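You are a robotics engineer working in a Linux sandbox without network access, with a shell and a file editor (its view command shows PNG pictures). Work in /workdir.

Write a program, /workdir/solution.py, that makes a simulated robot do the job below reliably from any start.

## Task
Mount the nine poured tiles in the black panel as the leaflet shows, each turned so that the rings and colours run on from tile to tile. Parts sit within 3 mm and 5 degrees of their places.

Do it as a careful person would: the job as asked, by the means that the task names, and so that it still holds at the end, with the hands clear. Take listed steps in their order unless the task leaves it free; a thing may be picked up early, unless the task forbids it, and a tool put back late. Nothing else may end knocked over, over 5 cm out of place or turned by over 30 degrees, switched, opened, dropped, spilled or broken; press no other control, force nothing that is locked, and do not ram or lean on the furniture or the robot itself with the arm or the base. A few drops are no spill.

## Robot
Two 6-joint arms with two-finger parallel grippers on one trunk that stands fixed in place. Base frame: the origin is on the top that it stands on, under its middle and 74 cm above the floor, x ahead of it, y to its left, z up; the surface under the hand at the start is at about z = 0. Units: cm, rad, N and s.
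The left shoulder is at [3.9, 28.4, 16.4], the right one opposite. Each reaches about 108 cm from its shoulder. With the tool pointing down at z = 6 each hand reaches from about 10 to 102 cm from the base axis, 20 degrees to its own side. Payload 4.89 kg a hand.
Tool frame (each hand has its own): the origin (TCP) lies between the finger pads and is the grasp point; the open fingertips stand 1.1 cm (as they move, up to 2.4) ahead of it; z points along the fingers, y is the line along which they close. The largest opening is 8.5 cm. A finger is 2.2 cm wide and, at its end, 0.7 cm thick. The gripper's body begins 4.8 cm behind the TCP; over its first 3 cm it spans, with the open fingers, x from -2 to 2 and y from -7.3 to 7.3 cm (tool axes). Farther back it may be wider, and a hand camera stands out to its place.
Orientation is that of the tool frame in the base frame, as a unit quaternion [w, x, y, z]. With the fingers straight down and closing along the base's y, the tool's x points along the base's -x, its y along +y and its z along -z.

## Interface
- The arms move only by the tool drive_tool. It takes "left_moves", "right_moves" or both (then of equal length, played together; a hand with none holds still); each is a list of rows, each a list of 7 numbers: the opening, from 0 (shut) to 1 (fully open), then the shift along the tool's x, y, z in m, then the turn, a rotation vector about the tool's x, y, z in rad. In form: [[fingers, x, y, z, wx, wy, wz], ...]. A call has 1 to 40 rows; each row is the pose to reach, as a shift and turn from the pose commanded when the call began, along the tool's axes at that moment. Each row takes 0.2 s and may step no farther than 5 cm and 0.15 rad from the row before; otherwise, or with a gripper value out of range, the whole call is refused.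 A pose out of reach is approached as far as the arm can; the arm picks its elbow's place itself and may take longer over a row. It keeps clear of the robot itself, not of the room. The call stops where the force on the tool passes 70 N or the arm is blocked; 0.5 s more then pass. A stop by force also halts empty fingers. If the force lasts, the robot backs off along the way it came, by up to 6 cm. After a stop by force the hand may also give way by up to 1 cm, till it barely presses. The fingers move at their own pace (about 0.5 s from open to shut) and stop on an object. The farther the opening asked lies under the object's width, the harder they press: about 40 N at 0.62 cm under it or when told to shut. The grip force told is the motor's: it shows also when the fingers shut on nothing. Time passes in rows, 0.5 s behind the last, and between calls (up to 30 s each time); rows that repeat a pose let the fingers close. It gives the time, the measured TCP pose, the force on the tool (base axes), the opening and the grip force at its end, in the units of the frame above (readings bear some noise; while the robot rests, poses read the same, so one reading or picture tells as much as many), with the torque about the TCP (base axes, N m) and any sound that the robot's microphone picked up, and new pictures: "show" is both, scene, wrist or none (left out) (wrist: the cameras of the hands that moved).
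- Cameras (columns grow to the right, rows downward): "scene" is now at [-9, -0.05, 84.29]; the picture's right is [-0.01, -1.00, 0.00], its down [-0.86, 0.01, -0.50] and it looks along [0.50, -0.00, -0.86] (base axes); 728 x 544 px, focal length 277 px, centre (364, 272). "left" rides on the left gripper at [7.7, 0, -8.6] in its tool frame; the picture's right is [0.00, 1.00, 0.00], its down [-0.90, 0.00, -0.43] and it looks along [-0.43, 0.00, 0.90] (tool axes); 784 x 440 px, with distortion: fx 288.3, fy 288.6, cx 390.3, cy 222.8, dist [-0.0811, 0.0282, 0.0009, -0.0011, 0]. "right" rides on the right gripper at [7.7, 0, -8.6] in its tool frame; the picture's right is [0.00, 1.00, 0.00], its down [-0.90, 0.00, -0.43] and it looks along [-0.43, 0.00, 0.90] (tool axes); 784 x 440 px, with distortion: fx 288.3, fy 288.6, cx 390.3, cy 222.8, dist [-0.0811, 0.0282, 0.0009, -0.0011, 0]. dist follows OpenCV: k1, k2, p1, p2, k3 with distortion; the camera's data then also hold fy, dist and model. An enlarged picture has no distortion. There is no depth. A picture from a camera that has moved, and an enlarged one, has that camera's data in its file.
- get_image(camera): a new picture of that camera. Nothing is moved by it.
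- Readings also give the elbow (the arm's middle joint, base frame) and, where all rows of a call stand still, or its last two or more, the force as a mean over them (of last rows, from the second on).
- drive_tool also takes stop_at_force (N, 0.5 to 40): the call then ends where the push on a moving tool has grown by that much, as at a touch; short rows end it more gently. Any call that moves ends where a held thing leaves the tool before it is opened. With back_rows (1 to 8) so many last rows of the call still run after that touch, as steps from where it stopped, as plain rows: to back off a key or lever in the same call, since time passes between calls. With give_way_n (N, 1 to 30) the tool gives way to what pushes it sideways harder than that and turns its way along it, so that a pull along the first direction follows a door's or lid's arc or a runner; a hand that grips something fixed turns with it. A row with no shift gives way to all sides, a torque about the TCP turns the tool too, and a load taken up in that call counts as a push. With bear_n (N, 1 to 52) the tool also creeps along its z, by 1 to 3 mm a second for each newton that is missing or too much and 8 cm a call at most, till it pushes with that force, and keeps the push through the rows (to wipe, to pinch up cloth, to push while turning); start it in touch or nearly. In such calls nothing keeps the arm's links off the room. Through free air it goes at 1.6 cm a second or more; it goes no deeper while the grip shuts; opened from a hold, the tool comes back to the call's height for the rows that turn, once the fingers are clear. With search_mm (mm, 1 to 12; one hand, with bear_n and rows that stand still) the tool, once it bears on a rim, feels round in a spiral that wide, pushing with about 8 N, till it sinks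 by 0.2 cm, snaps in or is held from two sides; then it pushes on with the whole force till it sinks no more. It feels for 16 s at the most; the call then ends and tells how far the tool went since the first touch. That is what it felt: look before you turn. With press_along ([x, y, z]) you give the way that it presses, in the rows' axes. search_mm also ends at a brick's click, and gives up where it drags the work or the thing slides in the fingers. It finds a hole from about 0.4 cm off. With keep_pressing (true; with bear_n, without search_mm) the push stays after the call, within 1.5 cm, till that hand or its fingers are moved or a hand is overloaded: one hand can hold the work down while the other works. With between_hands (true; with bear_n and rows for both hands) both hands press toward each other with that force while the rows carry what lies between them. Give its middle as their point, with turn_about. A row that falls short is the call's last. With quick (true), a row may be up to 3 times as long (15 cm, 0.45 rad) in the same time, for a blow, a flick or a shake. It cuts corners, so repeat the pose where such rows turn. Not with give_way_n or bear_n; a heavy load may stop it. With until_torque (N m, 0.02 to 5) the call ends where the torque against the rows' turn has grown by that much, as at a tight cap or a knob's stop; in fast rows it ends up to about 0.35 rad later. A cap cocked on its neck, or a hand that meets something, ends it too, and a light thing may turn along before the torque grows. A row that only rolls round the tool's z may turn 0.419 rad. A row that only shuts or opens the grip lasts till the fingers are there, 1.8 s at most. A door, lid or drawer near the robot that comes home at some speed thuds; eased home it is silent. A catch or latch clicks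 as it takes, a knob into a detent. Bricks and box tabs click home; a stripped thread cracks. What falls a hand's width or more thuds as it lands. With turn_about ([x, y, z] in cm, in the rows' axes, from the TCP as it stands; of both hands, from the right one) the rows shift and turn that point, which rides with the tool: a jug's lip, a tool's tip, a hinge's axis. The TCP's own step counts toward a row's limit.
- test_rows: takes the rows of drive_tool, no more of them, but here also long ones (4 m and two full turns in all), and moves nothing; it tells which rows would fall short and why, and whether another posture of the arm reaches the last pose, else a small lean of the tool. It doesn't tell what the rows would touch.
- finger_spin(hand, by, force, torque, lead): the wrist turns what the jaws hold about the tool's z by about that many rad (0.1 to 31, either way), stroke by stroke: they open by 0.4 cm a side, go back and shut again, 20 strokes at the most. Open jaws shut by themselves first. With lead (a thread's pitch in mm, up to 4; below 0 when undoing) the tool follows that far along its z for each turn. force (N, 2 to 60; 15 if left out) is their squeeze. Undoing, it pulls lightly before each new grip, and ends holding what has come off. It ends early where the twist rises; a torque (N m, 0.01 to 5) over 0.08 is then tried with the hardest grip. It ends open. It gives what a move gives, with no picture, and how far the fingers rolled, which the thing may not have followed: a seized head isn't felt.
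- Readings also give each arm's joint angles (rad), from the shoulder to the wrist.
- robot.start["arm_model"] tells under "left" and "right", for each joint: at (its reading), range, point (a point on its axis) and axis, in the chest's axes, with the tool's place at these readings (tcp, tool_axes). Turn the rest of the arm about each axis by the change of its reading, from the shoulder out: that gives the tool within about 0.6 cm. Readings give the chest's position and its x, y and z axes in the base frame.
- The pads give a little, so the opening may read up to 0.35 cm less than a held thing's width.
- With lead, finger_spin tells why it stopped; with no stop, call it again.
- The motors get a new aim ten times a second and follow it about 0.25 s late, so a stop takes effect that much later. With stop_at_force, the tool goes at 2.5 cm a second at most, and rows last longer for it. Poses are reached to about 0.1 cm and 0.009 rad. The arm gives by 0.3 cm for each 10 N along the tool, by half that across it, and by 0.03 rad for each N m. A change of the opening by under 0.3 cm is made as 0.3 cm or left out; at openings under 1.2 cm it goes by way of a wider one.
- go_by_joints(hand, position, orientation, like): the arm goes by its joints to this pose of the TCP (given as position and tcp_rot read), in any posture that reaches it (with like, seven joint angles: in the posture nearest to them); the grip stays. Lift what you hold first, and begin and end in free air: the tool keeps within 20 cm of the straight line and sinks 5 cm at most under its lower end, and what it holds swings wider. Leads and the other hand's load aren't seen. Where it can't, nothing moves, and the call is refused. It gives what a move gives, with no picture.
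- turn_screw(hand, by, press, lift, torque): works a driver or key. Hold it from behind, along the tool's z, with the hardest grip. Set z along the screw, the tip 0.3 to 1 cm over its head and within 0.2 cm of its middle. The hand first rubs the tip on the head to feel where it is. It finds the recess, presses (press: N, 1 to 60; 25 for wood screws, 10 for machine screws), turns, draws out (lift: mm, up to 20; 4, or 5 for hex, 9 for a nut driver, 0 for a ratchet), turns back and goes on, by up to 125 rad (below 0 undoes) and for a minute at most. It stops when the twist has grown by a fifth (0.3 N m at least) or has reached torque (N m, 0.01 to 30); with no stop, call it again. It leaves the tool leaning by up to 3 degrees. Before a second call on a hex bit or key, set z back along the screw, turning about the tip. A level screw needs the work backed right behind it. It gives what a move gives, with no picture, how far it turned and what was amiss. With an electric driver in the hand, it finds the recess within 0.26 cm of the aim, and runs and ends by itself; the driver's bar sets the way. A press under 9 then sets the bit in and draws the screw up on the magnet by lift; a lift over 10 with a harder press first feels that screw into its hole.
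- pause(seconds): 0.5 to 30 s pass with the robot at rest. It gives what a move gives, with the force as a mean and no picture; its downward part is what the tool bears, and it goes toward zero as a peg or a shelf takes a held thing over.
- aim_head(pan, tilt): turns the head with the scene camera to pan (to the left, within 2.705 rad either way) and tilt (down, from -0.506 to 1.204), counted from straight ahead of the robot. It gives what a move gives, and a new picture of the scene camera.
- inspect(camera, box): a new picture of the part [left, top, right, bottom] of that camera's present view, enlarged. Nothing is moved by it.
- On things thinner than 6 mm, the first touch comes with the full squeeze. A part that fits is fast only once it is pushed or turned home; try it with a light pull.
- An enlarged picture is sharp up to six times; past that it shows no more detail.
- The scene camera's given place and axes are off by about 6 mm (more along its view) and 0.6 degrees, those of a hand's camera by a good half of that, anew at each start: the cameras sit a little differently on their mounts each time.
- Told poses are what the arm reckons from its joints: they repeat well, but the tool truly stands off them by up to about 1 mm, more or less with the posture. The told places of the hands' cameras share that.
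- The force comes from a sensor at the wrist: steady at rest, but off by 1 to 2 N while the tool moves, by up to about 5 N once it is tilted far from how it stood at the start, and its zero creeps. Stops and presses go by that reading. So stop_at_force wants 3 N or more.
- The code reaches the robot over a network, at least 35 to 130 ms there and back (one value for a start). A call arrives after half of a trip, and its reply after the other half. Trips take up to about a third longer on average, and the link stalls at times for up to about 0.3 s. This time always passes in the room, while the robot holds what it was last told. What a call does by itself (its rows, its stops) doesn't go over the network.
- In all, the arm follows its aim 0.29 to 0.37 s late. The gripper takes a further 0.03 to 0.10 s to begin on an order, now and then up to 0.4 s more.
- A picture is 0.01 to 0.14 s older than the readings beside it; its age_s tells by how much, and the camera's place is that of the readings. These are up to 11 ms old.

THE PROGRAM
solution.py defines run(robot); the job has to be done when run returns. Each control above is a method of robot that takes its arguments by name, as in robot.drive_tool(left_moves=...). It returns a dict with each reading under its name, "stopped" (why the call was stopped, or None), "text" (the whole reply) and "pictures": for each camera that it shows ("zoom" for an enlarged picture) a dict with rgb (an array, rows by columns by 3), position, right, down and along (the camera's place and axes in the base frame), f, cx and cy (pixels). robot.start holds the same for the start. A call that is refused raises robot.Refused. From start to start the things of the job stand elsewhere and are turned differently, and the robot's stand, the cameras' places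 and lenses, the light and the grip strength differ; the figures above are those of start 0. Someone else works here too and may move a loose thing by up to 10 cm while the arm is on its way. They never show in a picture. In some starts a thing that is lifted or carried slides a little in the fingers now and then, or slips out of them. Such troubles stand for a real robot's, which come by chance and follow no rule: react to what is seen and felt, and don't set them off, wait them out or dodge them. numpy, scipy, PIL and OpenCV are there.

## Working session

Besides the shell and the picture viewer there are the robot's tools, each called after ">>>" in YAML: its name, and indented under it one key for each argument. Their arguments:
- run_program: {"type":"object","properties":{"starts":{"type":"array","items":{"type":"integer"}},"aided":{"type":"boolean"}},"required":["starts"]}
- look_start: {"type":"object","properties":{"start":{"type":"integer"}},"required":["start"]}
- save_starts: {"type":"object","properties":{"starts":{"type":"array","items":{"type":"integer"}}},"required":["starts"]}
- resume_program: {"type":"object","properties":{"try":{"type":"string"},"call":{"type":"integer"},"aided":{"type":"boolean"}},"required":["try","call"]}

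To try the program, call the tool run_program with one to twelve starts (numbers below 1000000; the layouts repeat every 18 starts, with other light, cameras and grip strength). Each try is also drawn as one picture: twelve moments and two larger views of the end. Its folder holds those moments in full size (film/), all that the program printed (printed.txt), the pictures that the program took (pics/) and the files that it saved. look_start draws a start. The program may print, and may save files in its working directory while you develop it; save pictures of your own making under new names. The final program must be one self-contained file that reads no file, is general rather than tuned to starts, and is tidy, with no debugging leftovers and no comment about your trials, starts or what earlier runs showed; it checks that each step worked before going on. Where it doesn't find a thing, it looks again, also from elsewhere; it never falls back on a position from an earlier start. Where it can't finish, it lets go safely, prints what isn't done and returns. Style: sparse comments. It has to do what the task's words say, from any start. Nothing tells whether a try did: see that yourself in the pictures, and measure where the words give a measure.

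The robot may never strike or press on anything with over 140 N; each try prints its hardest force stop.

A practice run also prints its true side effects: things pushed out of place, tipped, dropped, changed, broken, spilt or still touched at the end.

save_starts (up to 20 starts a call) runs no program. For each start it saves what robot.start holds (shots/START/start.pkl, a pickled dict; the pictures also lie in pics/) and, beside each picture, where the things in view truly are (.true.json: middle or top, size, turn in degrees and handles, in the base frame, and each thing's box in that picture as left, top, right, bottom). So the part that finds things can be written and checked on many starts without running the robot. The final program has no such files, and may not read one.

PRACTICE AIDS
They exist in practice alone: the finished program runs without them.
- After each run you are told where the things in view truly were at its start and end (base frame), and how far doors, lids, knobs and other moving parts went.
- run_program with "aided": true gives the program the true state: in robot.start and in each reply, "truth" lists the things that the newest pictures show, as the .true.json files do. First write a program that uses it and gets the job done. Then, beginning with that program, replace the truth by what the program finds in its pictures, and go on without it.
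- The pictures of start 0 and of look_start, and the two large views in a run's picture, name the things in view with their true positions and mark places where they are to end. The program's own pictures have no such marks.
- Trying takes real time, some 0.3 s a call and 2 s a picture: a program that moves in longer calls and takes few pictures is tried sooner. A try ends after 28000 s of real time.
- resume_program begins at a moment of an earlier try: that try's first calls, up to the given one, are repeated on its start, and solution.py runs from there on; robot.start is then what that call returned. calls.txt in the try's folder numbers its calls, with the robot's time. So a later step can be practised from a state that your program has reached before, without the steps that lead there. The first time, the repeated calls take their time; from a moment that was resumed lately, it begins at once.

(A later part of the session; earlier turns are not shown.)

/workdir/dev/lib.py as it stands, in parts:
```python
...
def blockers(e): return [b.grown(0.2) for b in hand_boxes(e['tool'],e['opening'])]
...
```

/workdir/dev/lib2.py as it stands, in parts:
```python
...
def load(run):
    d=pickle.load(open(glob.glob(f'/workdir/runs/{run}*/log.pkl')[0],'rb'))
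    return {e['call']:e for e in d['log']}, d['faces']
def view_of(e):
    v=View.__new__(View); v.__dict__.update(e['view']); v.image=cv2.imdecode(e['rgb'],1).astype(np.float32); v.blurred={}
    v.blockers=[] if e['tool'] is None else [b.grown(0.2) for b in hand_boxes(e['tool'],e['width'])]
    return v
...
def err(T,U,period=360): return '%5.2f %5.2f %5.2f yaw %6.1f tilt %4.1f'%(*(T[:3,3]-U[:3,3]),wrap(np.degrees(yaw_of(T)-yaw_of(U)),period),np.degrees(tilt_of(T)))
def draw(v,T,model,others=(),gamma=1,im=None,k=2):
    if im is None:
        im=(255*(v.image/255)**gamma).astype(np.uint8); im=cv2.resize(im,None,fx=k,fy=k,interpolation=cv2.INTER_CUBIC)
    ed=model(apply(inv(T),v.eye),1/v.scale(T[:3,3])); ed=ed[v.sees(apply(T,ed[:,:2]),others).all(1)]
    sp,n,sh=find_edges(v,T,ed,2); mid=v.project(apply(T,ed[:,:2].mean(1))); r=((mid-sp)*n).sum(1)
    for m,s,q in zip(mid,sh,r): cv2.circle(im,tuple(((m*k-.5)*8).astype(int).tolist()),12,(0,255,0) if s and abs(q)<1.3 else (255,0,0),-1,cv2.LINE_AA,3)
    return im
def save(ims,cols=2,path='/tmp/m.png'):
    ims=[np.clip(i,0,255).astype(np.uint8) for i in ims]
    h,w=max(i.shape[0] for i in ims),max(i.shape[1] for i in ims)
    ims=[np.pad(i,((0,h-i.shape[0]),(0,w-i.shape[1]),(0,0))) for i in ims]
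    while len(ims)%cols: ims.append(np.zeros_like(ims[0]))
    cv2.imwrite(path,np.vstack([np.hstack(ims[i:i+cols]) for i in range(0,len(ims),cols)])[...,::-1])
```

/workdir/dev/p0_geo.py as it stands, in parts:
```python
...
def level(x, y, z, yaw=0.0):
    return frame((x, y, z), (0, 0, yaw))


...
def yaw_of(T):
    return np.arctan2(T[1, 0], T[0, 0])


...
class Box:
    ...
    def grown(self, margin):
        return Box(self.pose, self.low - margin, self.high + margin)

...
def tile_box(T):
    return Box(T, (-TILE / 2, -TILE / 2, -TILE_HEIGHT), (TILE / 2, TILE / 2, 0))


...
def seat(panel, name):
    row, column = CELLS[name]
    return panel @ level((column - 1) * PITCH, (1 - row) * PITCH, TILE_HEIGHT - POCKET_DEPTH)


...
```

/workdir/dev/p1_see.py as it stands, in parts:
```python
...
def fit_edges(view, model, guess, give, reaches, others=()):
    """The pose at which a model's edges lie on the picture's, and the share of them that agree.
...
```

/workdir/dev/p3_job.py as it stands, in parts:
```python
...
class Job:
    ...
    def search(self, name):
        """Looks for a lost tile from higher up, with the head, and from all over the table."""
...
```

>>> run_program:
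  starts: [0,1,8]
  aided: true

```text
start 0: the program ran to its end; ended at 550 s after 313 calls; force stops 0; side effects: none; picture: runs/012_start0/film.png
truly, at the start (base frame, cm): mounting panel middle [33.9, -0.8, 1.5], turned 174.0 degrees; blue poured tile middle [19.1, 21.0, 1.4], turned -72.0 degrees; purple poured tile middle [43.7, -25.8, 1.4], turned 106.0 degrees; pink poured tile middle [28.3, 27.1, 1.4], turned -25.0 degrees; teal poured tile middle [41.1, -17.2, 1.4], turned -174.0 degrees; white poured tile middle [20.9, -18.9, 1.4], turned -127.0 degrees; red poured tile middle [44.1, 16.9, 1.4], turned -125.0 degrees; green poured tile middle [16.0, -30.2, 1.1], turned -4.0 degrees; yellow poured tile middle [30.1, 16.2, 1.4], turned 97.0 degrees; orange poured tile middle [31.6, -22.7, 1.4], turned 109.0 degrees; leaflet middle [62.8, -1.0, 13.3], turned -90.0 degrees; tile work board middle [32.8, -0.6, 0.3], turned -86.0 degrees
truly, at the end (base frame, cm): mounting panel middle [33.9, -0.8, 1.5], turned 174.0 degrees; blue poured tile middle [40.8, 4.8, 2.6], turned -96.0 degrees; purple poured tile middle [40.3, -1.4, 2.6], turned -96.0 degrees; pink poured tile middle [39.6, -7.8, 2.6], turned -96.0 degrees; teal poured tile middle [34.5, 5.5, 2.6], turned -96.0 degrees; white poured tile middle [33.9, -0.7, 2.6], turned -96.0 degrees; red poured tile middle [33.2, -7.2, 2.6], turned -96.0 degrees; green poured tile middle [28.1, 6.3, 2.6], turned -96.0 degrees; yellow poured tile middle [27.5, -0.1, 2.6], turned -96.0 degrees; orange poured tile middle [26.9, -6.4, 2.6], turned -96.0 degrees
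truly, parts that move: teal mailer lid turns from 90 (shut) to 0 (open) degrees: -0 at the start, -0 to -0 on the way, -0 at the end; teal mailer right lid wing turns from 90 (shut) to 0 (open) degrees: 0 at the start, 0 to 0 on the way, 0 at the end; teal mailer back wall turns from 90 (shut) to 0 (open) degrees: -0 at the start, -0 to -0 on the way, -0 at the end; teal mailer left back ear turns from 90 (shut) to 0 (open) degrees: 0 at the start, 0 to 0 on the way, 0 at the end; teal mailer right back ear turns from 90 (shut) to 0 (open) degrees: 0 at the start, 0 to 0 on the way, 0 at the end; teal mailer tuck flap turns from 90 (shut) to 0 (open) degrees: -0 at the start, -0 to -0 on the way, -0 at the end; teal mailer left inner wall turns from 90 (shut) to 0 (open) degrees: 0 at the start, 0 to 0 on the way, 0 at the end; teal mailer left wall top turns from 90 (shut) to 0 (open) degrees: 0 at the start, 0 to 0 on the way, 0 at the end
 0.00 yaw 0.0 tilt 0.0/0) agree 1.00
[  446 #254]   guarded None z 4.76 F [0.5, -0.4, 0.2] w 5.0
[  450 #257]   panel err(0.00 0.09 0.02 yaw -0.1 tilt 0.0/0) agree 1.00
[  450 #257] CHECK green True off [-0.03 -0.03 -0.01] mis 0.05 like 0.92 agree 0.96 err(0.08 0.06 0.01 yaw 0.0 tilt 0.7/0)
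[  478 #266] plan pink right open 6.4 cost 0.43 roll 0.05 held [ 0.   -0.    1.34] lean [-0. -0. -0.] way 4
[  481 #268] look pink err(0.03 0.07 -0.09 yaw -0.5 tilt 0.4/0) {'pink': 0.97} agree 1.00
[  481 #269] plan pink right open 6.4 cost 0.42 roll 0.05 held [0.   0.   1.34] lean [-0.   -0.01 -0.  ] way 1
[  489 #272]   guarded None z 3.33 F [-0.3, 0.8, -0.5] w 6.4
[  497 #277]   held [-0.03  0.02  1.36] [ 0.46 -0.01 -0.18] score 0.98 err(0.02 -0.01 -0.07 yaw -0.3 tilt 0.6/0) w 5.0
[  497 #277]   panel err(-0.05 0.02 -0.02 yaw -0.1 tilt 0.1/0) agree 0.96
[  499 #280]   held [-0.03  0.02  1.32] [ 0.54 -0.07 -0.2 ] score 0.98 err(0.03 0.04 -0.08 yaw -0.3 tilt 0.2/0) w 5.0
[  499 #280]   panel err(-0.03 0.03 -0.01 yaw 0.1 tilt 0.0/0) agree 0.94
[  502 #282]   guarded None z 4.83 F [0.1, 0.1, -0.8] w 5.0
[  506 #285]   panel err(-0.03 0.03 -0.01 yaw 0.0 tilt 0.1/0) agree 0.94
[  506 #285] CHECK pink True off [0.01 0.02 0.01] mis 0.03 like 0.94 agree 0.83 err(-0.02 -0.01 0.01 yaw 0.3 tilt 0.2/0)
[  506 #286] plan blue right open 6.4 cost 0.44 roll -0.83 held [0.   0.   1.34] lean [-0.03 -0.02 -0.  ] way 5
[  510 #288] look blue err(0.01 0.06 -0.05 yaw 0.3 tilt 0.5/0) {'blue': 0.97} agree 0.94
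[  510 #289] plan blue right open 6.4 cost 0.42 roll -0.84 held [0.   0.   1.34] lean [-0.    0.01  0.  ] way 1
[  517 #292]   guarded None z 3.45 F [0.2, -0.6, -0.5] w 6.4
[  524 #297]   held [0.03 0.04 1.44] [-0.28  0.49  0.08] score 0.92 err(0.07 0.04 -0.05 yaw 0.1 tilt 0.3/0) w 5.0
[  524 #297]   panel err(-0.06 0.04 0.04 yaw -0.0 tilt 0.1/0) agree 1.00
[  526 #300]   held [0.04 0.04 1.46] [ 0.03  0.45 -0.  ] score 0.96 err(0.07 0.08 -0.08 yaw 0.0 tilt 0.1/0) w 5.0
[  526 #300]   panel err(-0.05 0.05 0.01 yaw 0.0 tilt 0.0/0) agree 1.00
[  530 #302]   guarded None z 4.91 F [0.0, 0.6, -0.8] w 5.0
[  533 #305]   panel err(-0.06 0.02 0.04 yaw -0.1 tilt 0.1/0) agree 1.00
[  533 #305] CHECK blue True off [ 0.06 -0.02 -0.05] mis 0.07 like 0.93 agree 1.00 err(0.06 0.06 -0.01 yaw -0.3 tilt 0.2/0)
[  550 #313] survey ['blue', 'centre', 'green', 'orange', 'pink', 'purple', 'red', 'teal', 'yellow'] panel err(0.49 1.28 0.32 yaw -0.1 tilt 0.7/0) 
All nine tiles are mounted.
[  550 #313] cpu 43

start 1: the program ran to its end; ended at 434 s after 271 calls; force stops 0; side effects: none; picture: runs/012_start1/film.png
truly, at the start (base frame, cm): mounting panel middle [27.1, -6.0, 1.5], turned -90.0 degrees; blue poured tile middle [11.5, 1.5, 1.1], turned -28.0 degrees; purple poured tile middle [32.8, -39.3, 1.4], turned -15.0 degrees; pink poured tile middle [26.5, 23.9, 1.4], turned -10.0 degrees; teal poured tile middle [41.5, -27.0, 1.4], turned 40.0 degrees; white poured tile middle [1.9, -16.3, 0.8], turned -11.0 degrees; red poured tile middle [42.2, 11.4, 1.4], turned 155.0 degrees; green poured tile middle [19.4, -24.4, 1.4], turned -65.0 degrees; yellow poured tile middle [28.6, 11.0, 1.4], turned 93.0 degrees; orange poured tile middle [27.8, -24.4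, 1.4], turned 8.0 degrees; leaflet middle [57.8, -6.0, 13.3], turned -90.0 degrees; tile work board middle [30.4, -6.0, 0.3], turned -90.0 degrees
truly, at the end (base frame, cm): mounting panel middle [27.1, -6.0, 1.5], turned -90.0 degrees; blue poured tile middle [33.5, 0.4, 2.6], turned -89.0 degrees; purple poured tile middle [33.6, -5.9, 2.6], turned -89.0 degrees; pink poured tile middle [33.5, -12.4, 2.6], turned -90.0 degrees; teal poured tile middle [27.1, 0.5, 2.6], turned -90.0 degrees; white poured tile middle [27.1, -6.0, 2.6], turned -90.0 degrees; red poured tile middle [27.2, -12.4, 2.6], turned -90.0 degrees; green poured tile middle [20.7, 0.4, 2.6], turned -90.0 degrees; yellow poured tile middle [20.8, -6.0, 2.6], turned -90.0 degrees; orange poured tile middle [20.7, -12.4, 2.6], turned -90.0 degrees; teal mailer left front ear middle [-5.2, -81.0, 0.2], turned to -0.0 degrees (shut 90.0, open 0.0)
truly, parts that move: teal mailer tuck flap turns from 90 (shut) to 0 (open) degrees: -0 at the start, -0 to -0 on the way, -0 at the end; teal mailer left lid wing turns from 90 (shut) to 0 (open) degrees: 0 at the start, 0 to 0 on the way, 0 at the end; teal mailer lid turns from 90 (shut) to 0 (open) degrees: -0 at the start, -0 to -0 on the way, -0 at the end; teal mailer left front ear turns from 90 (shut) to 0 (open) degrees: -0 at the start, -0 to -0 on the way, -0 at the end; teal mailer left back ear turns from 90 (shut) to 0 (open) degrees: 0 at the start, 0 to 0 on the way, 0 at the end; teal mailer back wall turns from 90 (shut) to 0 (open) degrees: -0 at the start, -0 to -0 on the way, -0 at the end; teal mailer left inner wall turns from 90 (shut) to 0 (open) degrees: 0 at the start, 0 to 0 on the way, 0 at the end
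t 0.0/0) agree 1.00
[  349 #218]   guarded None z 4.82 F [0.2, 0.3, -0.6] w 5.0
[  353 #221]   panel err(0.09 0.04 0.04 yaw 0.1 tilt 0.0/0) agree 1.00
[  353 #221] CHECK green True off [-0.    0.01 -0.02] mis 0.04 like 0.92 agree 0.94 err(0.08 0.03 0.01 yaw 0.3 tilt 0.4/0)
[  353 #222] plan pink left open 6.4 cost 0.49 roll -1.50 held [-0.   -0.    1.34] lean [ 0.01 -0.01  0.  ] way 3
[  356 #224] look pink err(0.02 0.01 -0.07 yaw -0.3 tilt 0.6/0) {'pink': 0.95} agree 1.00
[  356 #225] plan pink left open 6.4 cost 0.42 roll -1.54 held [ 0.   -0.    1.34] lean [ 0.01  0.   -0.  ] way 1
[  363 #228]   guarded None z 3.36 F [0.4, 0.1, -0.1] w 6.4
[  371 #233]   held [ 0.08 -0.    1.31] [ 0.07 -0.28  0.36] score 0.96 err(0.01 -0.02 -0.07 yaw 0.1 tilt 0.2/1) w 5.0
[  371 #233]   panel err(0.03 0.04 -0.01 yaw -0.0 tilt 0.1/0) agree 0.91
[  372 #236]   held [ 0.07 -0.04  1.31] [-0.15  0.02  0.36] score 0.94 err(0.02 0.09 -0.07 yaw 0.1 tilt 0.3/0) w 5.0
[  372 #236]   panel err(0.04 0.08 -0.00 yaw -0.2 tilt 0.0/0) agree 0.72
[  376 #238]   guarded None z 4.77 F [-0.2, 0.4, 0.3] w 5.0
[  379 #241]   panel err(-0.01 0.02 -0.02 yaw 0.1 tilt 0.1/0) agree 0.84
[  379 #241] CHECK pink True off [ 0.05 -0.01  0.05] mis 0.08 like 0.92 agree 0.81 err(-0.01 -0.02 0.03 yaw -0.3 tilt 0.6/0)
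[  379 #242] plan blue left open 6.4 cost 0.45 roll -2.55 held [-0.    0.    1.34] lean [-0.05 -0.1  -0.  ] way 4
[  383 #244] look blue err(-0.02 0.06 -0.01 yaw -0.4 tilt 6.5/6) {'blue': 0.94} agree 0.96
[  383 #245] plan blue left open 6.4 cost 0.42 roll -2.53 held [0.   0.   1.34] lean [ 0.05  0.1  -0.  ] way 1
[  390 #248]   guarded None z 3.2 F [-0.6, 0.1, 0.3] w 6.4
[  405 #254]   held [-0.09 -0.05  1.4 ] [ 0.03 -0.37  0.1 ] score 0.90 err(0.05 0.07 -0.06 yaw -0.2 tilt 0.2/0) w 5.0
[  405 #254]   panel err(0.05 0.01 0.00 yaw 0.2 tilt 0.1/0) agree 0.98
[  406 #257]   held [-0.07 -0.06  1.42] [ 0.2   0.02 -0.45] score 0.79 err(0.00 0.06 -0.07 yaw -0.3 tilt 0.2/0) w 5.0
[  406 #257]   panel err(0.04 -0.00 0.02 yaw 0.1 tilt 0.0/0) agree 1.00
[  410 #259]   guarded None z 4.89 F [0.5, 0.9, -0.4] w 5.0
[  414 #262]   panel err(0.04 0.01 -0.01 yaw 0.2 tilt 0.0/0) agree 1.00
[  414 #262] CHECK blue True off [ 0.01 -0.03 -0.05] mis 0.09 like 0.95 agree 0.85 err(-0.01 0.02 -0.05 yaw -0.5 tilt 0.7/0)
[  434 #271] survey ['blue', 'centre', 'green', 'orange', 'pink', 'purple', 'red', 'teal', 'yellow'] panel err(0.36 -0.93 -0.73 yaw -0.3 tilt 0.7/0) 
All nine tiles are mounted.
[  434 #271] cpu 40

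start 8: the program ran to its end; ended at 534 s after 363 calls; force stops 0; side effects: none; picture: runs/012_start8/film.png
truly, at the start (base frame, cm): mounting panel middle [32.1, 14.0, 1.5], turned -90.0 degrees; purple poured tile middle [29.1, -19.6, 1.4], turned 8.0 degrees; pink poured tile middle [30.0, 38.3, 1.4], turned -80.0 degrees; teal poured tile middle [47.7, 1.5, 1.4], turned 67.0 degrees; white poured tile middle [12.7, 27.2, 0.8], turned -6.0 degrees; red poured tile middle [46.5, 31.5, 1.4], turned 137.0 degrees; green poured tile middle [15.9, 4.8, 1.1], turned -48.0 degrees; yellow poured tile middle [33.6, 31.0, 1.4], turned 93.0 degrees; orange poured tile middle [33.6, -3.0, 1.4], turned -88.0 degrees; leaflet middle [62.8, 14.0, 13.3], turned -90.0 degrees; tile work board middle [35.3, 14.0, 0.3], turned -90.0 degrees
truly, at the end (base frame, cm): mounting panel middle [32.1, 14.0, 1.5], turned -90.0 degrees; blue poured tile middle [38.4, 20.4, 2.6], turned -90.0 degrees; purple poured tile middle [38.5, 14.0, 2.6], turned -90.0 degrees; pink poured tile middle [38.4, 7.6, 2.6], turned -90.0 degrees; teal poured tile middle [32.1, 20.4, 2.6], turned -90.0 degrees; white poured tile middle [32.0, 14.0, 2.6], turned -90.0 degrees; red poured tile middle [32.1, 7.6, 2.6], turned -90.0 degrees; green poured tile middle [25.6, 20.3, 2.6], turned -90.0 degrees; yellow poured tile middle [25.7, 13.9, 2.6], turned -90.0 degrees; orange poured tile middle [25.6, 7.6, 2.6], turned -90.0 degrees
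truly, parts that move: teal mailer lid turns from 90 (shut) to 0 (open) degrees: -0 at the start, -0 to -0 on the way, -0 at the end; teal mailer right lid wing turns from 90 (shut) to 0 (open) degrees: 0 at the start, 0 to 0 on the way, 0 at the end; teal mailer tuck flap turns from 90 (shut) to 0 (open) degrees: -0 at the start, -0 to -0 on the way, -0 at the end; teal mailer right back ear turns from 90 (shut) to 0 (open) degrees: 0 at the start, 0 to 0 on the way, 0 at the end; teal mailer left lid wing turns from 90 (shut) to 0 (open) degrees: 0 at the start, 0 to 0 on the way, 0 at the end; teal mailer right outer wall turns from 90 (shut) to 0 (open) degrees: -0 at the start, -0 to -0 on the way, -0 at the end; teal mailer right wall top turns from 90 (shut) to 0 (open) degrees: 0 at the start, 0 to 0 on the way, 0 at the end
 the other arm; short by 2.2 cm and 0.017 rad;
[  425 #303]   no way: right hand would fall short: row 7, 8 (row 7: the arm would meet the other arm; short by 2.2 cm and 0.017 rad;
[  425 #304]   no way: right hand would fall short: row 7, 8 (row 7: the arm would meet the other arm; short by 2.2 cm and 0.017 rad;
[  425 #305] plan blue right open 6.4 cost 0.64 roll 2.22 held [ 0.   -0.    1.34] lean [ 0.    0.01 -0.  ] way 4
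[  431 #307] look blue err(-0.04 0.04 -0.04 yaw 0.3 tilt 0.6/0) {'blue': 0.93} agree 0.98
[  431 #308] plan blue right open 6.4 cost 0.42 roll 2.23 held [0.   0.   1.34] lean [-0.    0.01  0.  ] way 1
[  438 #311]   guarded None z 3.39 F [0.1, 0.9, 0.3] w 6.43
[  446 #316]   held [-0.1   0.01  1.32] [-0.1   0.35  0.23] score 0.90 err(0.02 0.12 0.01 yaw 0.4 tilt 0.3/1) w 5.0
[  446 #316]   panel err(-0.05 0.05 0.01 yaw 0.2 tilt 0.1/0) agree 1.00
[  447 #319]   held [-0.07  0.01  1.3 ] [-0.21  0.72 -0.09] score 0.92 err(0.00 0.05 -0.04 yaw -0.2 tilt 0.4/1) w 5.0
the panel is not where it was
[  456 #323]   guarded None z 6.18 F [-0.4, 1.5, 0.6] w 5.0
[  461 #324]   guarded None z 4.29 F [-0.2, 1.0, 0.5] w 5.0
[  464 #325]   guarded stopped in row 13 (right hand): the force on the tool change z 3.4 F [-0.5, 1.2, 1.7] w 5.0
[  465 #326] set aside blue [31.98 32.09  3.4 ]
[  494 #336] plan blue left open 6.4 cost 0.42 roll 0.02 held [0.   0.   1.34] lean [-0. -0. -0.] way 3
[  496 #338] look blue err(-0.02 0.01 -0.04 yaw 0.5 tilt 0.6/0) {'blue': 0.92} agree 0.98
[  496 #339] plan blue left open 6.4 cost 0.42 roll 0.03 held [0.   0.   1.34] lean [-0.01  0.01  0.  ] way 1
[  503 #342]   guarded None z 3.35 F [0.5, 0.7, 0.7] w 6.4
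[  509 #347]   held [0.13 0.02 1.31] [0.57 0.22 0.25] score 0.81 err(-0.06 -0.00 0.02 yaw 0.5 tilt 0.8/1) w 5.0
[  509 #347]   panel err(-0.14 -0.00 0.03 yaw 0.1 tilt 0.0/0) agree 1.00
[  511 #350]   held [0.14 0.04 1.3 ] [0.5  0.35 0.39] score 0.77 err(-0.06 0.04 -0.02 yaw -0.1 tilt 0.2/0) w 5.0
[  511 #350]   panel err(-0.11 0.01 -0.00 yaw -0.0 tilt 0.0/0) agree 1.00
[  515 #352]   guarded None z 4.91 F [-0.1, 0.1, -0.3] w 5.0
[  518 #355]   panel err(-0.10 0.01 -0.00 yaw 0.1 tilt 0.0/0) agree 1.00
[  518 #355] CHECK blue True off [ 0.04 -0.04  0.04] mis 0.06 like 0.90 agree 0.98 err(-0.05 -0.02 0.04 yaw -0.4 tilt 0.3/0)
[  534 #363] survey ['blue', 'centre', 'green', 'orange', 'pink', 'purple', 'red', 'teal', 'yellow'] panel err(0.26 0.67 -0.83 yaw -0.2 tilt 0.6/0) 
All nine tiles are mounted.
[  534 #363] cpu 59
```

```bash
cd /workdir; cat > dev/summ.py <<'EOF'
import sys,glob,re,os
import numpy as np
for d in sorted(sum((glob.glob(f'/workdir/runs/{p}*') for p in sys.argv[1:]),[])):
    f=d+'/debug.txt' if os.path.exists(d+'/debug.txt') else d+'/printed.txt'
    L=open(f).read().split('\n'); print('==',d.split('/')[-1])
    noway=0; mins={}
    for l in L:
        show=False
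        if not l: continue
        if 'no way' in l: noway+=1; continue
        if not l.startswith('[') or any(k in l for k in ('STOP','REFUSED','NOT FOUND','set aside','SEATED','False')): show=True
        if 'guarded stopped' in l: show=True
        m=re.search(r'mount .*miss ([\d.]+)',l)
        if m: mins.setdefault('miss',[]).append(float(m[1])); show=float(m[1])>.1
        m=re.search(r'   panel .*agree ([\d.]+)',l)
        if m: mins.setdefault('pan',[]).append(float(m[1])); show=float(m[1])<.75
        m=re.search(r'   held \[([^\]]*)\] \[([^\]]*)\] score ([\d.]+)',l)
        if m:
            h=np.array(m[1].split(),float); r=np.array(m[2].split(),float); mins.setdefault('held',[]).append(float(m[3]))
            show=float(m[3])<.72 or abs(h[0])>.25 or abs(h[1])>.12 or abs(h[2]-1.36)>.2 or abs(r).max()>2
        m=re.search(r'CHECK.*mis ([\d.]+) like ([\d.]+) agree ([\d.]+)',l)
        if m: mins.setdefault('mis',[]).append(float(m[1])); mins.setdefault('like',[]).append(float(m[2])); show=show or float(m[1])>.16 or float(m[2])<.8 or float(m[3])<.65
        m=re.search(r'look (\w+) err\((\S+) (\S+) (\S+) yaw (\S+) .*agree ([\d.]+)',l)
        if m: show=max(abs(float(m[i])) for i in (2,3,4))>.18 or abs(float(m[5]))>1.5 or float(m[6])<.65
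        m=re.search(r'plan .*cost ([\d.]+)',l)
        if m: show=float(m[1])>1.0
        if 'survey' in l:
            ks=[float(x) for x in re.findall(r'\)(\d\.\d\d)',l)]
            if ks: mins.setdefault('surv',[]).append(min(k for k in ks if k>0) if max(ks)>0 else 0)
            show=bool(ks) and (len(ks)!=9 or min(ks)<.8)
        if show: print('  ',l[:200])
    print('   noway',noway,{k:(max(v) if k in('miss','mis') else min(v)) for k,v in mins.items()},L[-2][:30])
EOF
python3 dev/summ.py 012
```

```text
== 012_start0
   the teal tile cannot be lined up with its pocket
   [  260 #141]   guarded stopped in row 13 (right hand): the force on the tool change z 3.36 F [-1.1, 0.9, 0.8] w 5.0
   [  262 #142] set aside teal [35.67 17.09  3.36]
   the green tile cannot be lined up with its pocket
   [  384 #212]   guarded stopped in row 12 (left hand): the force on the tool changed z 3.41 F [0.5, 0.0, 0.5] w 5.0
   [  386 #213] set aside green [35.82 17.14  3.41]
   the panel is not where it was
   [  422 #235]   guarded stopped in row 13 (left hand): the force on the tool changed z 3.38 F [-0.1, -0.6, 0.8] w 5.0
   [  424 #236] set aside green [35.78 17.2   3.38]
   All nine tiles are mounted.
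   noway 0 {'surv': 0.93, 'miss': 0.04, 'held': 0.85, 'pan': 0.87, 'mis': 0.14, 'like': 0.9} [  550 #313] cpu 43
== 012_start1
   [   64 #53] plan centre left open 6.4 cost 2.14 roll -0.35 held [0.15 0.   1.35] lean [-0.01  0.2   0.  ] way 1
   [   82 #61]   held [ 0.17 -0.05  1.28] [ 0.74 11.28 -0.25] score 0.92 err(-0.04 0.01 0.01 yaw -0.3 tilt 0.6/1) w 5.0
   [   83 #64]   held [0.16 0.03 1.27] [ 0.89 11.63 -0.22] score 0.92 err(-0.05 0.04 -0.06 yaw 0.2 tilt 0.4/1) w 5.0
   [  235 #148]   panel err(0.08 0.01 0.01 yaw 0.2 tilt 0.1/0) agree 0.69
   [  240 #150]   guarded stopped in row 11 (right hand): the force on the tool change z 4.67 F [0.0, 0.4, 0.4] w 5.0
   [  372 #236]   panel err(0.04 0.08 -0.00 yaw -0.2 tilt 0.0/0) agree 0.72
   All nine tiles are mounted.
   noway 25 {'surv': 0.88, 'miss': 0.032, 'held': 0.73, 'pan': 0.69, 'mis': 0.11, 'like': 0.83} [  434 #271] cpu 40
== 012_start8
   the fingers did not close on the sides of the centre tile
   [   95 #45] STOP/SOUND drive_tool stopped in row 7 (right hand): the held thing left the tool; the commanded pose is now the measured one []
   the right arm did not arrive: stopped in row 7 (right hand): the held thing left the tool; the commanded pose is now the measured one
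   [  117 #58] STOP/SOUND drive_tool stopped in row 5 (right hand): the held thing left the tool; the commanded pose is now the measured one []
   the right arm did not arrive: stopped in row 5 (right hand): the held thing left the tool; the commanded pose is now the measured one
   [  140 #72]   held [0.13 0.06 1.98] [-0.44  3.22  0.13] score 0.88 err(-0.02 0.05 -0.04 yaw 0.5 tilt 3.4/3) w 5.0
   [  142 #75]   held [0.12 0.09 1.97] [-0.46  3.28  0.16] score 0.88 err(-0.01 0.06 -0.04 yaw -0.1 tilt 0.2/0) w 5.0
   [  366 #247] plan pink left open 6.4 cost 3.13 roll -1.81 held [0.1 0.  1.6] lean [ 0.   0.2 -0. ] way 3
   [  373 #270] plan pink left open 6.4 cost 3.03 roll -1.81 held [0.1 0.  1.6] lean [-0.01  0.21  0.  ] way 1
   [  389 #278]   held [ 0.13 -0.1   1.61] [ 0.1  11.13 -0.18] score 0.85 err(-0.07 0.04 -0.06 yaw -0.1 tilt 0.1/0) w 5.0
   [  390 #281]   held [ 0.1  -0.1   1.56] [ 0.07 11.46  0.02] score 0.92 err(-0.05 0.04 -0.06 yaw 0.1 tilt 0.3/0) w 5.0
   the panel is not where it was
   [  464 #325]   guarded stopped in row 13 (right hand): the force on the tool change z 3.4 F [-0.5, 1.2, 1.7] w 5.0
   [  465 #326] set aside blue [31.98 32.09  3.4 ]
   All nine tiles are mounted.
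   noway 55 {'surv': 0.94, 'miss': 0.029, 'held': 0.77, 'pan': 0.82, 'mis': 0.14, 'like': 0.83} [  534 #363] cpu 59
```

```bash
cd /workdir; grep -v "no way" runs/012_start8/printed.txt | sed -n 3,28p | cut -c1-200; echo; grep -B7 "cannot be lined\|not where" runs/012_start0/printed.txt | cut -c1-200; grep "no way" runs/012_start8/printed.txt | cut -c1-170 | awk 'NR%5==1'; grep "no way" runs/012_start1/printed.txt | cut -c1-170 | awk 'NR%5==1'
```

```text
[   59 #24] plan centre right open 6.4 cost 0.02 roll 0.18 held [0.   0.   1.34] lean [ 0.01  0.01 -0.  ] way 4
[   64 #26] look centre err(0.01 0.14 -0.08 yaw 0.4 tilt 0.7/0) {'centre': 0.97} agree 0.98
[   64 #27] plan centre right open 6.4 cost 0.00 roll 0.19 held [-0.    0.    1.34] lean [-0.01  0.    0.  ] way 1
[   73 #30]   guarded None z 2.78 F [0.2, 0.4, 0.3] w 6.4
the fingers did not close on the sides of the centre tile
[   78 #34] plan centre right open 6.4 cost 0.00 roll 0.19 held [-0.    0.    1.34] lean [-0.01  0.    0.  ] way 1
[   79 #36] look centre err(-0.10 0.06 -0.11 yaw 0.2 tilt 1.2/0) {'centre': 0.98} agree 0.97
[   79 #37] plan centre right open 6.4 cost 0.01 roll 0.11 held [-0.    0.    1.34] lean [ 0.02  0.   -0.  ] way 1
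[   82 #39] look centre err(-0.03 0.08 -0.08 yaw 0.1 tilt 0.9/0) {'centre': 0.97} agree 1.00
[   82 #40] plan centre right open 6.4 cost 0.00 roll 0.11 held [0.   0.   1.34] lean [-0.01  0.01  0.  ] way 1
[   92 #43]   guarded None z 2.74 F [-0.2, 0.3, 0.4] w 6.4
[   95 #45] STOP/SOUND drive_tool stopped in row 7 (right hand): the held thing left the tool; the commanded pose is now the measured one []
the right arm did not arrive: stopped in row 7 (right hand): the held thing left the tool; the commanded pose is now the measured one
[   96 #47] look centre err(0.01 0.10 -0.12 yaw 0.2 tilt 1.0/0) {'centre': 0.97} agree 1.00
[   96 #48] plan centre right open 6.4 cost 0.00 roll 0.13 held [0.   0.   1.34] lean [ 0.    0.02 -0.  ] way 2
[  102 #50] look centre err(0.03 0.10 -0.09 yaw 0.3 tilt 0.7/0) {'centre': 0.97} agree 0.96
[  102 #51] plan centre right open 6.4 cost 0.00 roll 0.13 held [-0.    0.    1.34] lean [-0.01  0.    0.  ] way 1
[  111 #54]   guarded None z 2.69 F [-0.3, 0.5, 0.8] w 6.43
[  117 #58] STOP/SOUND drive_tool stopped in row 5 (right hand): the held thing left the tool; the commanded pose is now the measured one []
the right arm did not arrive: stopped in row 5 (right hand): the held thing left the tool; the commanded pose is now the measured one
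[  118 #60] look centre err(-0.04 0.09 -0.11 yaw 0.4 tilt 1.2/0) {'centre': 0.97, 'green': 0.86} agree 0.92
[  118 #61] plan centre right open 6.4 cost 0.03 roll 0.07 held [ 0.   -0.    1.34] lean [-0.01  0.02  0.  ] way 2
[  124 #63] look centre err(-0.03 0.07 -0.08 yaw 0.5 tilt 0.8/0) {'centre': 0.97} agree 0.96
[  124 #64] plan centre right open 6.4 cost 0.00 roll 0.08 held [-0.    0.    1.34] lean [-0.01  0.01  0.  ] way 1
[  133 #67]   guarded None z 2.78 F [0.3, 0.4, 0.2] w 6.43
[  140 #72]   held [0.13 0.06 1.98] [-0.44  3.22  0.13] score 0.88 err(-0.02 0.05 -0.04 yaw 0.5 tilt 3.4/3) w 5.0

[  228 #124] CHECK red True off [-0.06  0.06 -0.13] mis 0.14 like 0.96 agree 0.90 err(0.05 0.13 -0.15 yaw 0.1 tilt 0.1/0)
[  228 #125] plan teal right open 6.4 cost 0.47 roll 1.37 held [0.   0.   1.34] lean [-0.01  0.01  0.  ] way 2
[  230 #127] look teal err(0.03 0.10 -0.12 yaw -0.7 tilt 1.0/0) {'teal': 0.96, 'orange': 0.97} agree 0.98
[  230 #128] plan teal right open 6.4 cost 0.42 roll 1.36 held [0.   0.   1.34] lean [ 0.01  0.02 -0.  ] way 1
[  238 #131]   guarded None z 3.31 F [0.0, 0.7, -0.5] w 6.4
[  246 #136]   held [ 0.   -0.02  1.24] [-0.46  0.74 -0.16] score 0.96 err(-0.04 0.06 -0.01 yaw -0.2 tilt 0.4/1) w 5.0
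[  246 #136]   panel err(-0.03 0.03 -0.01 yaw -0.0 tilt 0.2/0) agree 0.89
the teal tile cannot be lined up with its pocket
--
[  352 #194] look green err(-0.04 -0.02 -0.06 yaw 0.4 tilt 7.3/8) {'green': 0.96} agree 0.96
[  352 #195] plan green left open 6.4 cost 0.42 roll -0.38 held [-0.    0.    1.34] lean [-0.13  0.01  0.  ] way 1
[  359 #198]   guarded None z 3.12 F [-0.3, 0.0, -0.2] w 6.4
[  367 #203]   held [ 0.03 -0.06  1.32] [-0.63 -0.03  0.11] score 0.96 err(-0.02 0.10 -0.06 yaw 0.3 tilt 0.9/1) w 5.0
[  367 #203]   panel err(-0.03 0.08 0.02 yaw 0.1 tilt 0.0/0) agree 1.00
[  368 #206]   held [ 0.04 -0.05  1.32] [-1.13  0.23 -0.08] score 0.94 err(-0.02 0.09 -0.10 yaw 0.1 tilt 0.6/1) w 5.0
[  368 #206]   panel err(-0.05 0.07 -0.00 yaw -0.0 tilt 0.0/0) agree 1.00
the green tile cannot be lined up with its pocket
--
[  388 #215] plan green left open 6.4 cost 0.42 roll -2.51 held [ 0.   -0.    1.34] lean [-0.01 -0.01 -0.  ] way 1
[  389 #217] look green err(-0.08 -0.01 -0.07 yaw -0.3 tilt 0.5/0) {'green': 0.96} agree 0.98
[  389 #218] plan green left open 6.4 cost 0.42 roll -2.51 held [0.   0.   1.34] lean [-0.    0.01  0.  ] way 1
[  398 #221]   guarded None z 3.33 F [0.3, -0.2, 0.3] w 6.4
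[  404 #226]   held [-0.04 -0.05  1.31] [0.02 0.58 0.13] score 0.92 err(-0.02 0.01 -0.05 yaw 0.5 tilt 0.7/1) w 5.0
[  404 #226]   panel err(-0.03 0.06 0.00 yaw 0.1 tilt 0.0/0) agree 0.97
[  405 #229]   held [-0.01 -0.07  1.3 ] [ 0.05  0.74 -0.15] score 0.94 err(0.02 0.03 -0.07 yaw -0.1 tilt 0.2/0) w 5.0
the panel is not where it was
[  366 #222]   no way: left hand would fall short: row 4 (row 4: the arm would meet the robot's body; short by 0.4 cm and 0.0 rad; no
[  366 #227]   no way: left hand would fall short: row 6 (row 6: the arm would meet the robot's body; short by 0.4 cm and 0.0 rad; no
[  366 #232]   no way: left hand would fall short: row 8 (row 8: the arm would meet the robot's body; short by 0.4 cm and 0.0 rad; no
[  366 #237]   no way: left hand would fall short: row 11 (row 11: the arm would meet the robot's body; short by 0.4 cm and 0.0 rad; 
[  366 #242]   no way: left hand would fall short: row 4 (row 4: the arm would meet the robot's body; short by 0.8 cm and 0.0 rad; no
[  373 #250]   no way: left hand would fall short: row 2 (row 2: the arm would meet the robot's body; short by 0.6 cm and 0.0 rad; no
[  373 #255]   no way: left hand would fall short: row 4 (row 4: the arm would meet the robot's body; short by 0.6 cm and 0.0 rad; no
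[  373 #260]   no way: left hand would fall short: row 7 (row 7: the arm would meet the robot's body; short by 0.6 cm and 0.0 rad; no
[  373 #265]   no way: left hand would fall short: row 9 (row 9: the arm would meet the robot's body; short by 0.6 cm and 0.0 rad; no
[  425 #295]   no way: right hand would fall short: row 4, 5 (row 4: the arm would meet the other arm; short by 0.7 cm and 0.017 rad;
[  425 #300]   no way: right hand would fall short: row 4, 5 (row 4: the arm would meet the other arm; short by 1.7 cm and 0.035 rad;
[   64 #28]   no way: left hand would fall short: row 2 (row 2: the arm would meet the robot's body; short by 3.2 cm and 0.0 rad; an
[   64 #33]   no way: left hand would fall short: row 4 (row 4: the arm would meet the robot's body; short by 3.2 cm and 0.0 rad; no
[   64 #38]   no way: left hand would fall short: row 4 (row 4: the arm would meet the robot's body; short by 3.2 cm and 0.0 rad; no
[   64 #43]   no way: left hand would fall short: row 7 (row 7: the arm would meet the robot's body; short by 3.2 cm and 0.0 rad; no
[   64 #48]   no way: left hand would fall short: row 1, 2 (row 1: the arm would meet the robot's body; short by 0.7 cm and 0.14 rad
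```

```bash
cd /workdir/dev; sed -n 28,34p ../runs/012_start8/calls.txt | cut -c1-200; sed -n 43,47p ../runs/012_start8/calls.txt| cut -c1-200;  ls ../runs/012_start8; python3 - <<'EOF'
from lib2 import *
L,F=load('012_start8')
for c in (26,36,39,47,50,60,63,72): print(c,L[c]['truth']['white']['centre'],L[c]['truth']['white']['yaw'],L[c]['tool'][:3,3],L[c]['width'])
save([view_of(L[c]).image for c in (26,47,60,72)])
EOF
```

```text
28 68.3 s drive_tool
29 69.8 s drive_tool
30 73.0 s drive_tool
31 74.5 s drive_tool
32 76.0 s drive_tool
33 77.7 s drive_tool
34 77.9 s test_rows
43 91.5 s drive_tool
44 93.0 s drive_tool
45 94.8 s drive_tool
46 96.2 s drive_tool
47 96.3 s inspect
calls.txt
film
film.png
log.pkl
pics
printed.txt
solution.py
26 [12.7, 27.2, 0.8] -6.0 [12.47 27.45  8.08] 6.4
36 [8.7, 22.2, 0.8] -8.0 [12.76 27.37  7.92] 6.4
39 [8.7, 22.2, 0.8] -8.0 [ 8.48 22.23  8.02] 6.4
47 [8.5, 22.1, 0.8] -7.0 [ 8.74 22.32 17.01] 4.32
50 [8.5, 22.1, 0.8] -7.0 [ 8.52 22.24  7.98] 6.43
60 [13.3, 20.7, 0.8] -15.0 [16.78 19.39 17.01] 4.32
63 [13.3, 20.7, 0.8] -15.0 [13.26 20.79  8.01] 6.43
72 [32.0, 14.1, 5.3] -90.0 [32.11 14.11  7.99] 5.0
```

View /tmp/m.png

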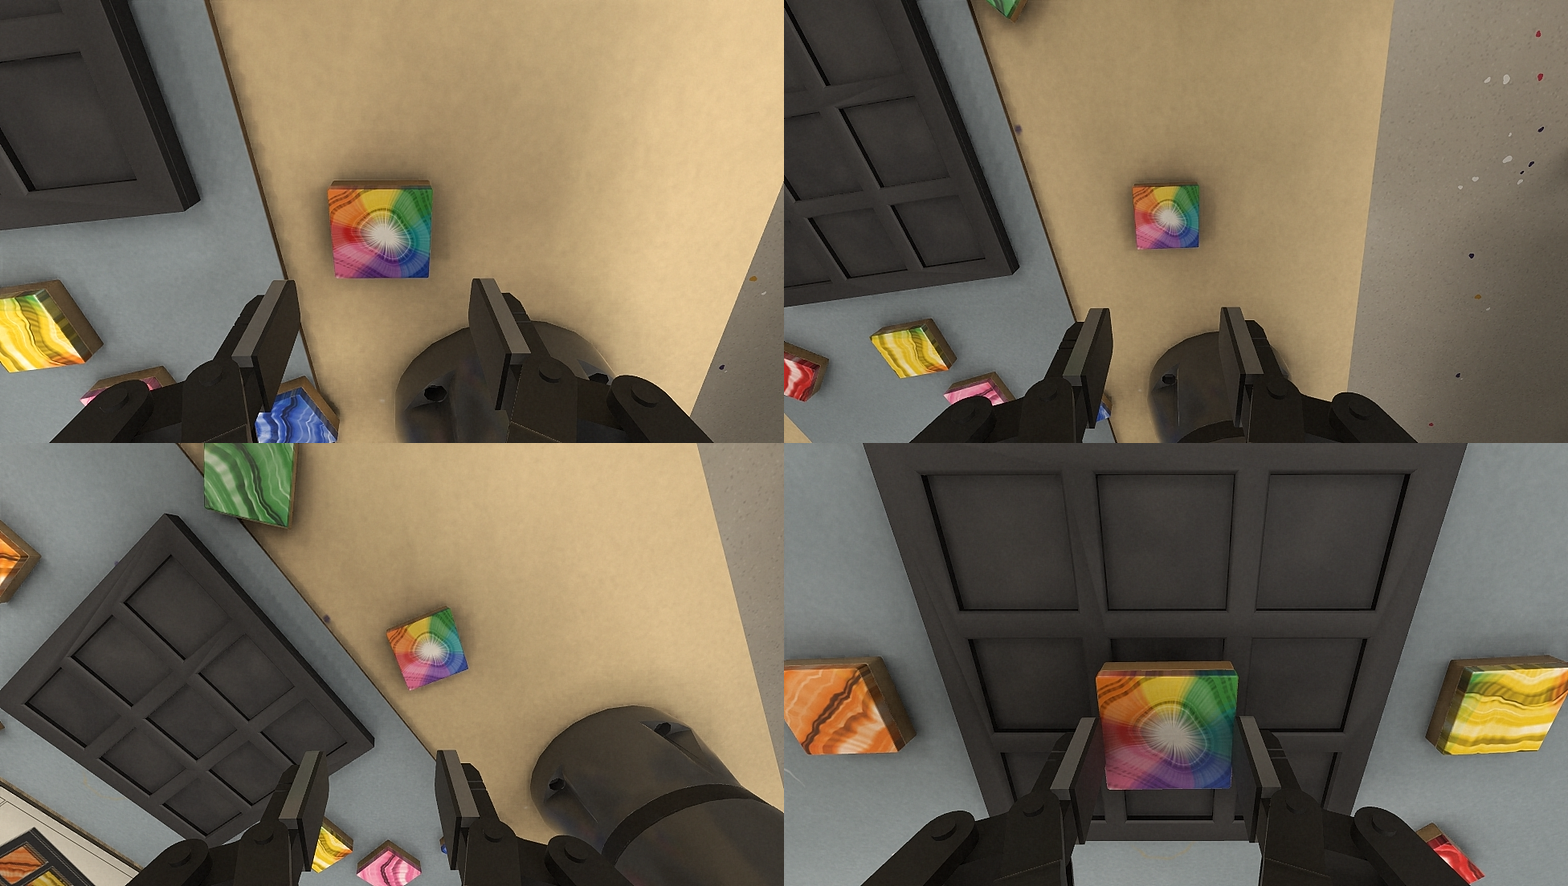

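```bash
cd /workdir/dev; cat > t15.py <<'EOF'
from lib2 import *
ims=[]
for a in sys.argv[1:]:
    run,c=a.split(':'); L,F=load(run); e=L[int(c)]; v=view_of(e); P=e['panel']
    oth=[tile_box(T).grown(.2) for T in [*e['loose'].values(),*(seat(P,n) for n in e['seated'])]]
    if e['width']<5.2: v.blockers.append(tile_box(e['tool']@e['held']).grown(.2))
    Q,ag=fit_edges(v,panel_edges,level(*P[:2,3],2.3,yaw_of(P)),(0.3, 0.3, 0.05, 0.002, 0.002, 0.02), (0.35, 0.15, 0.08),oth)
    print(a,ag,err(Q,P),v.f)
    ims.append(draw(v,Q,panel_edges,oth,gamma=.6,k=1))
save(ims)
EOF
python3 t15.py 012_start0:229 012_start8:319 012_start1:148 012_start1:236
```

```text
012_start0:229 1.0 -0.00  0.02 -0.01 yaw   -0.0 tilt  0.0 334.5
012_start8:319 1.0  0.02  0.05 -0.02 yaw   -0.1 tilt  0.0 334.5
012_start1:148 0.6632653061224489  0.02  0.02  0.03 yaw   -0.1 tilt  0.0 334.5
012_start1:236 0.7169811320754716  0.01  0.05  0.01 yaw   -0.2 tilt  0.0 334.5
```

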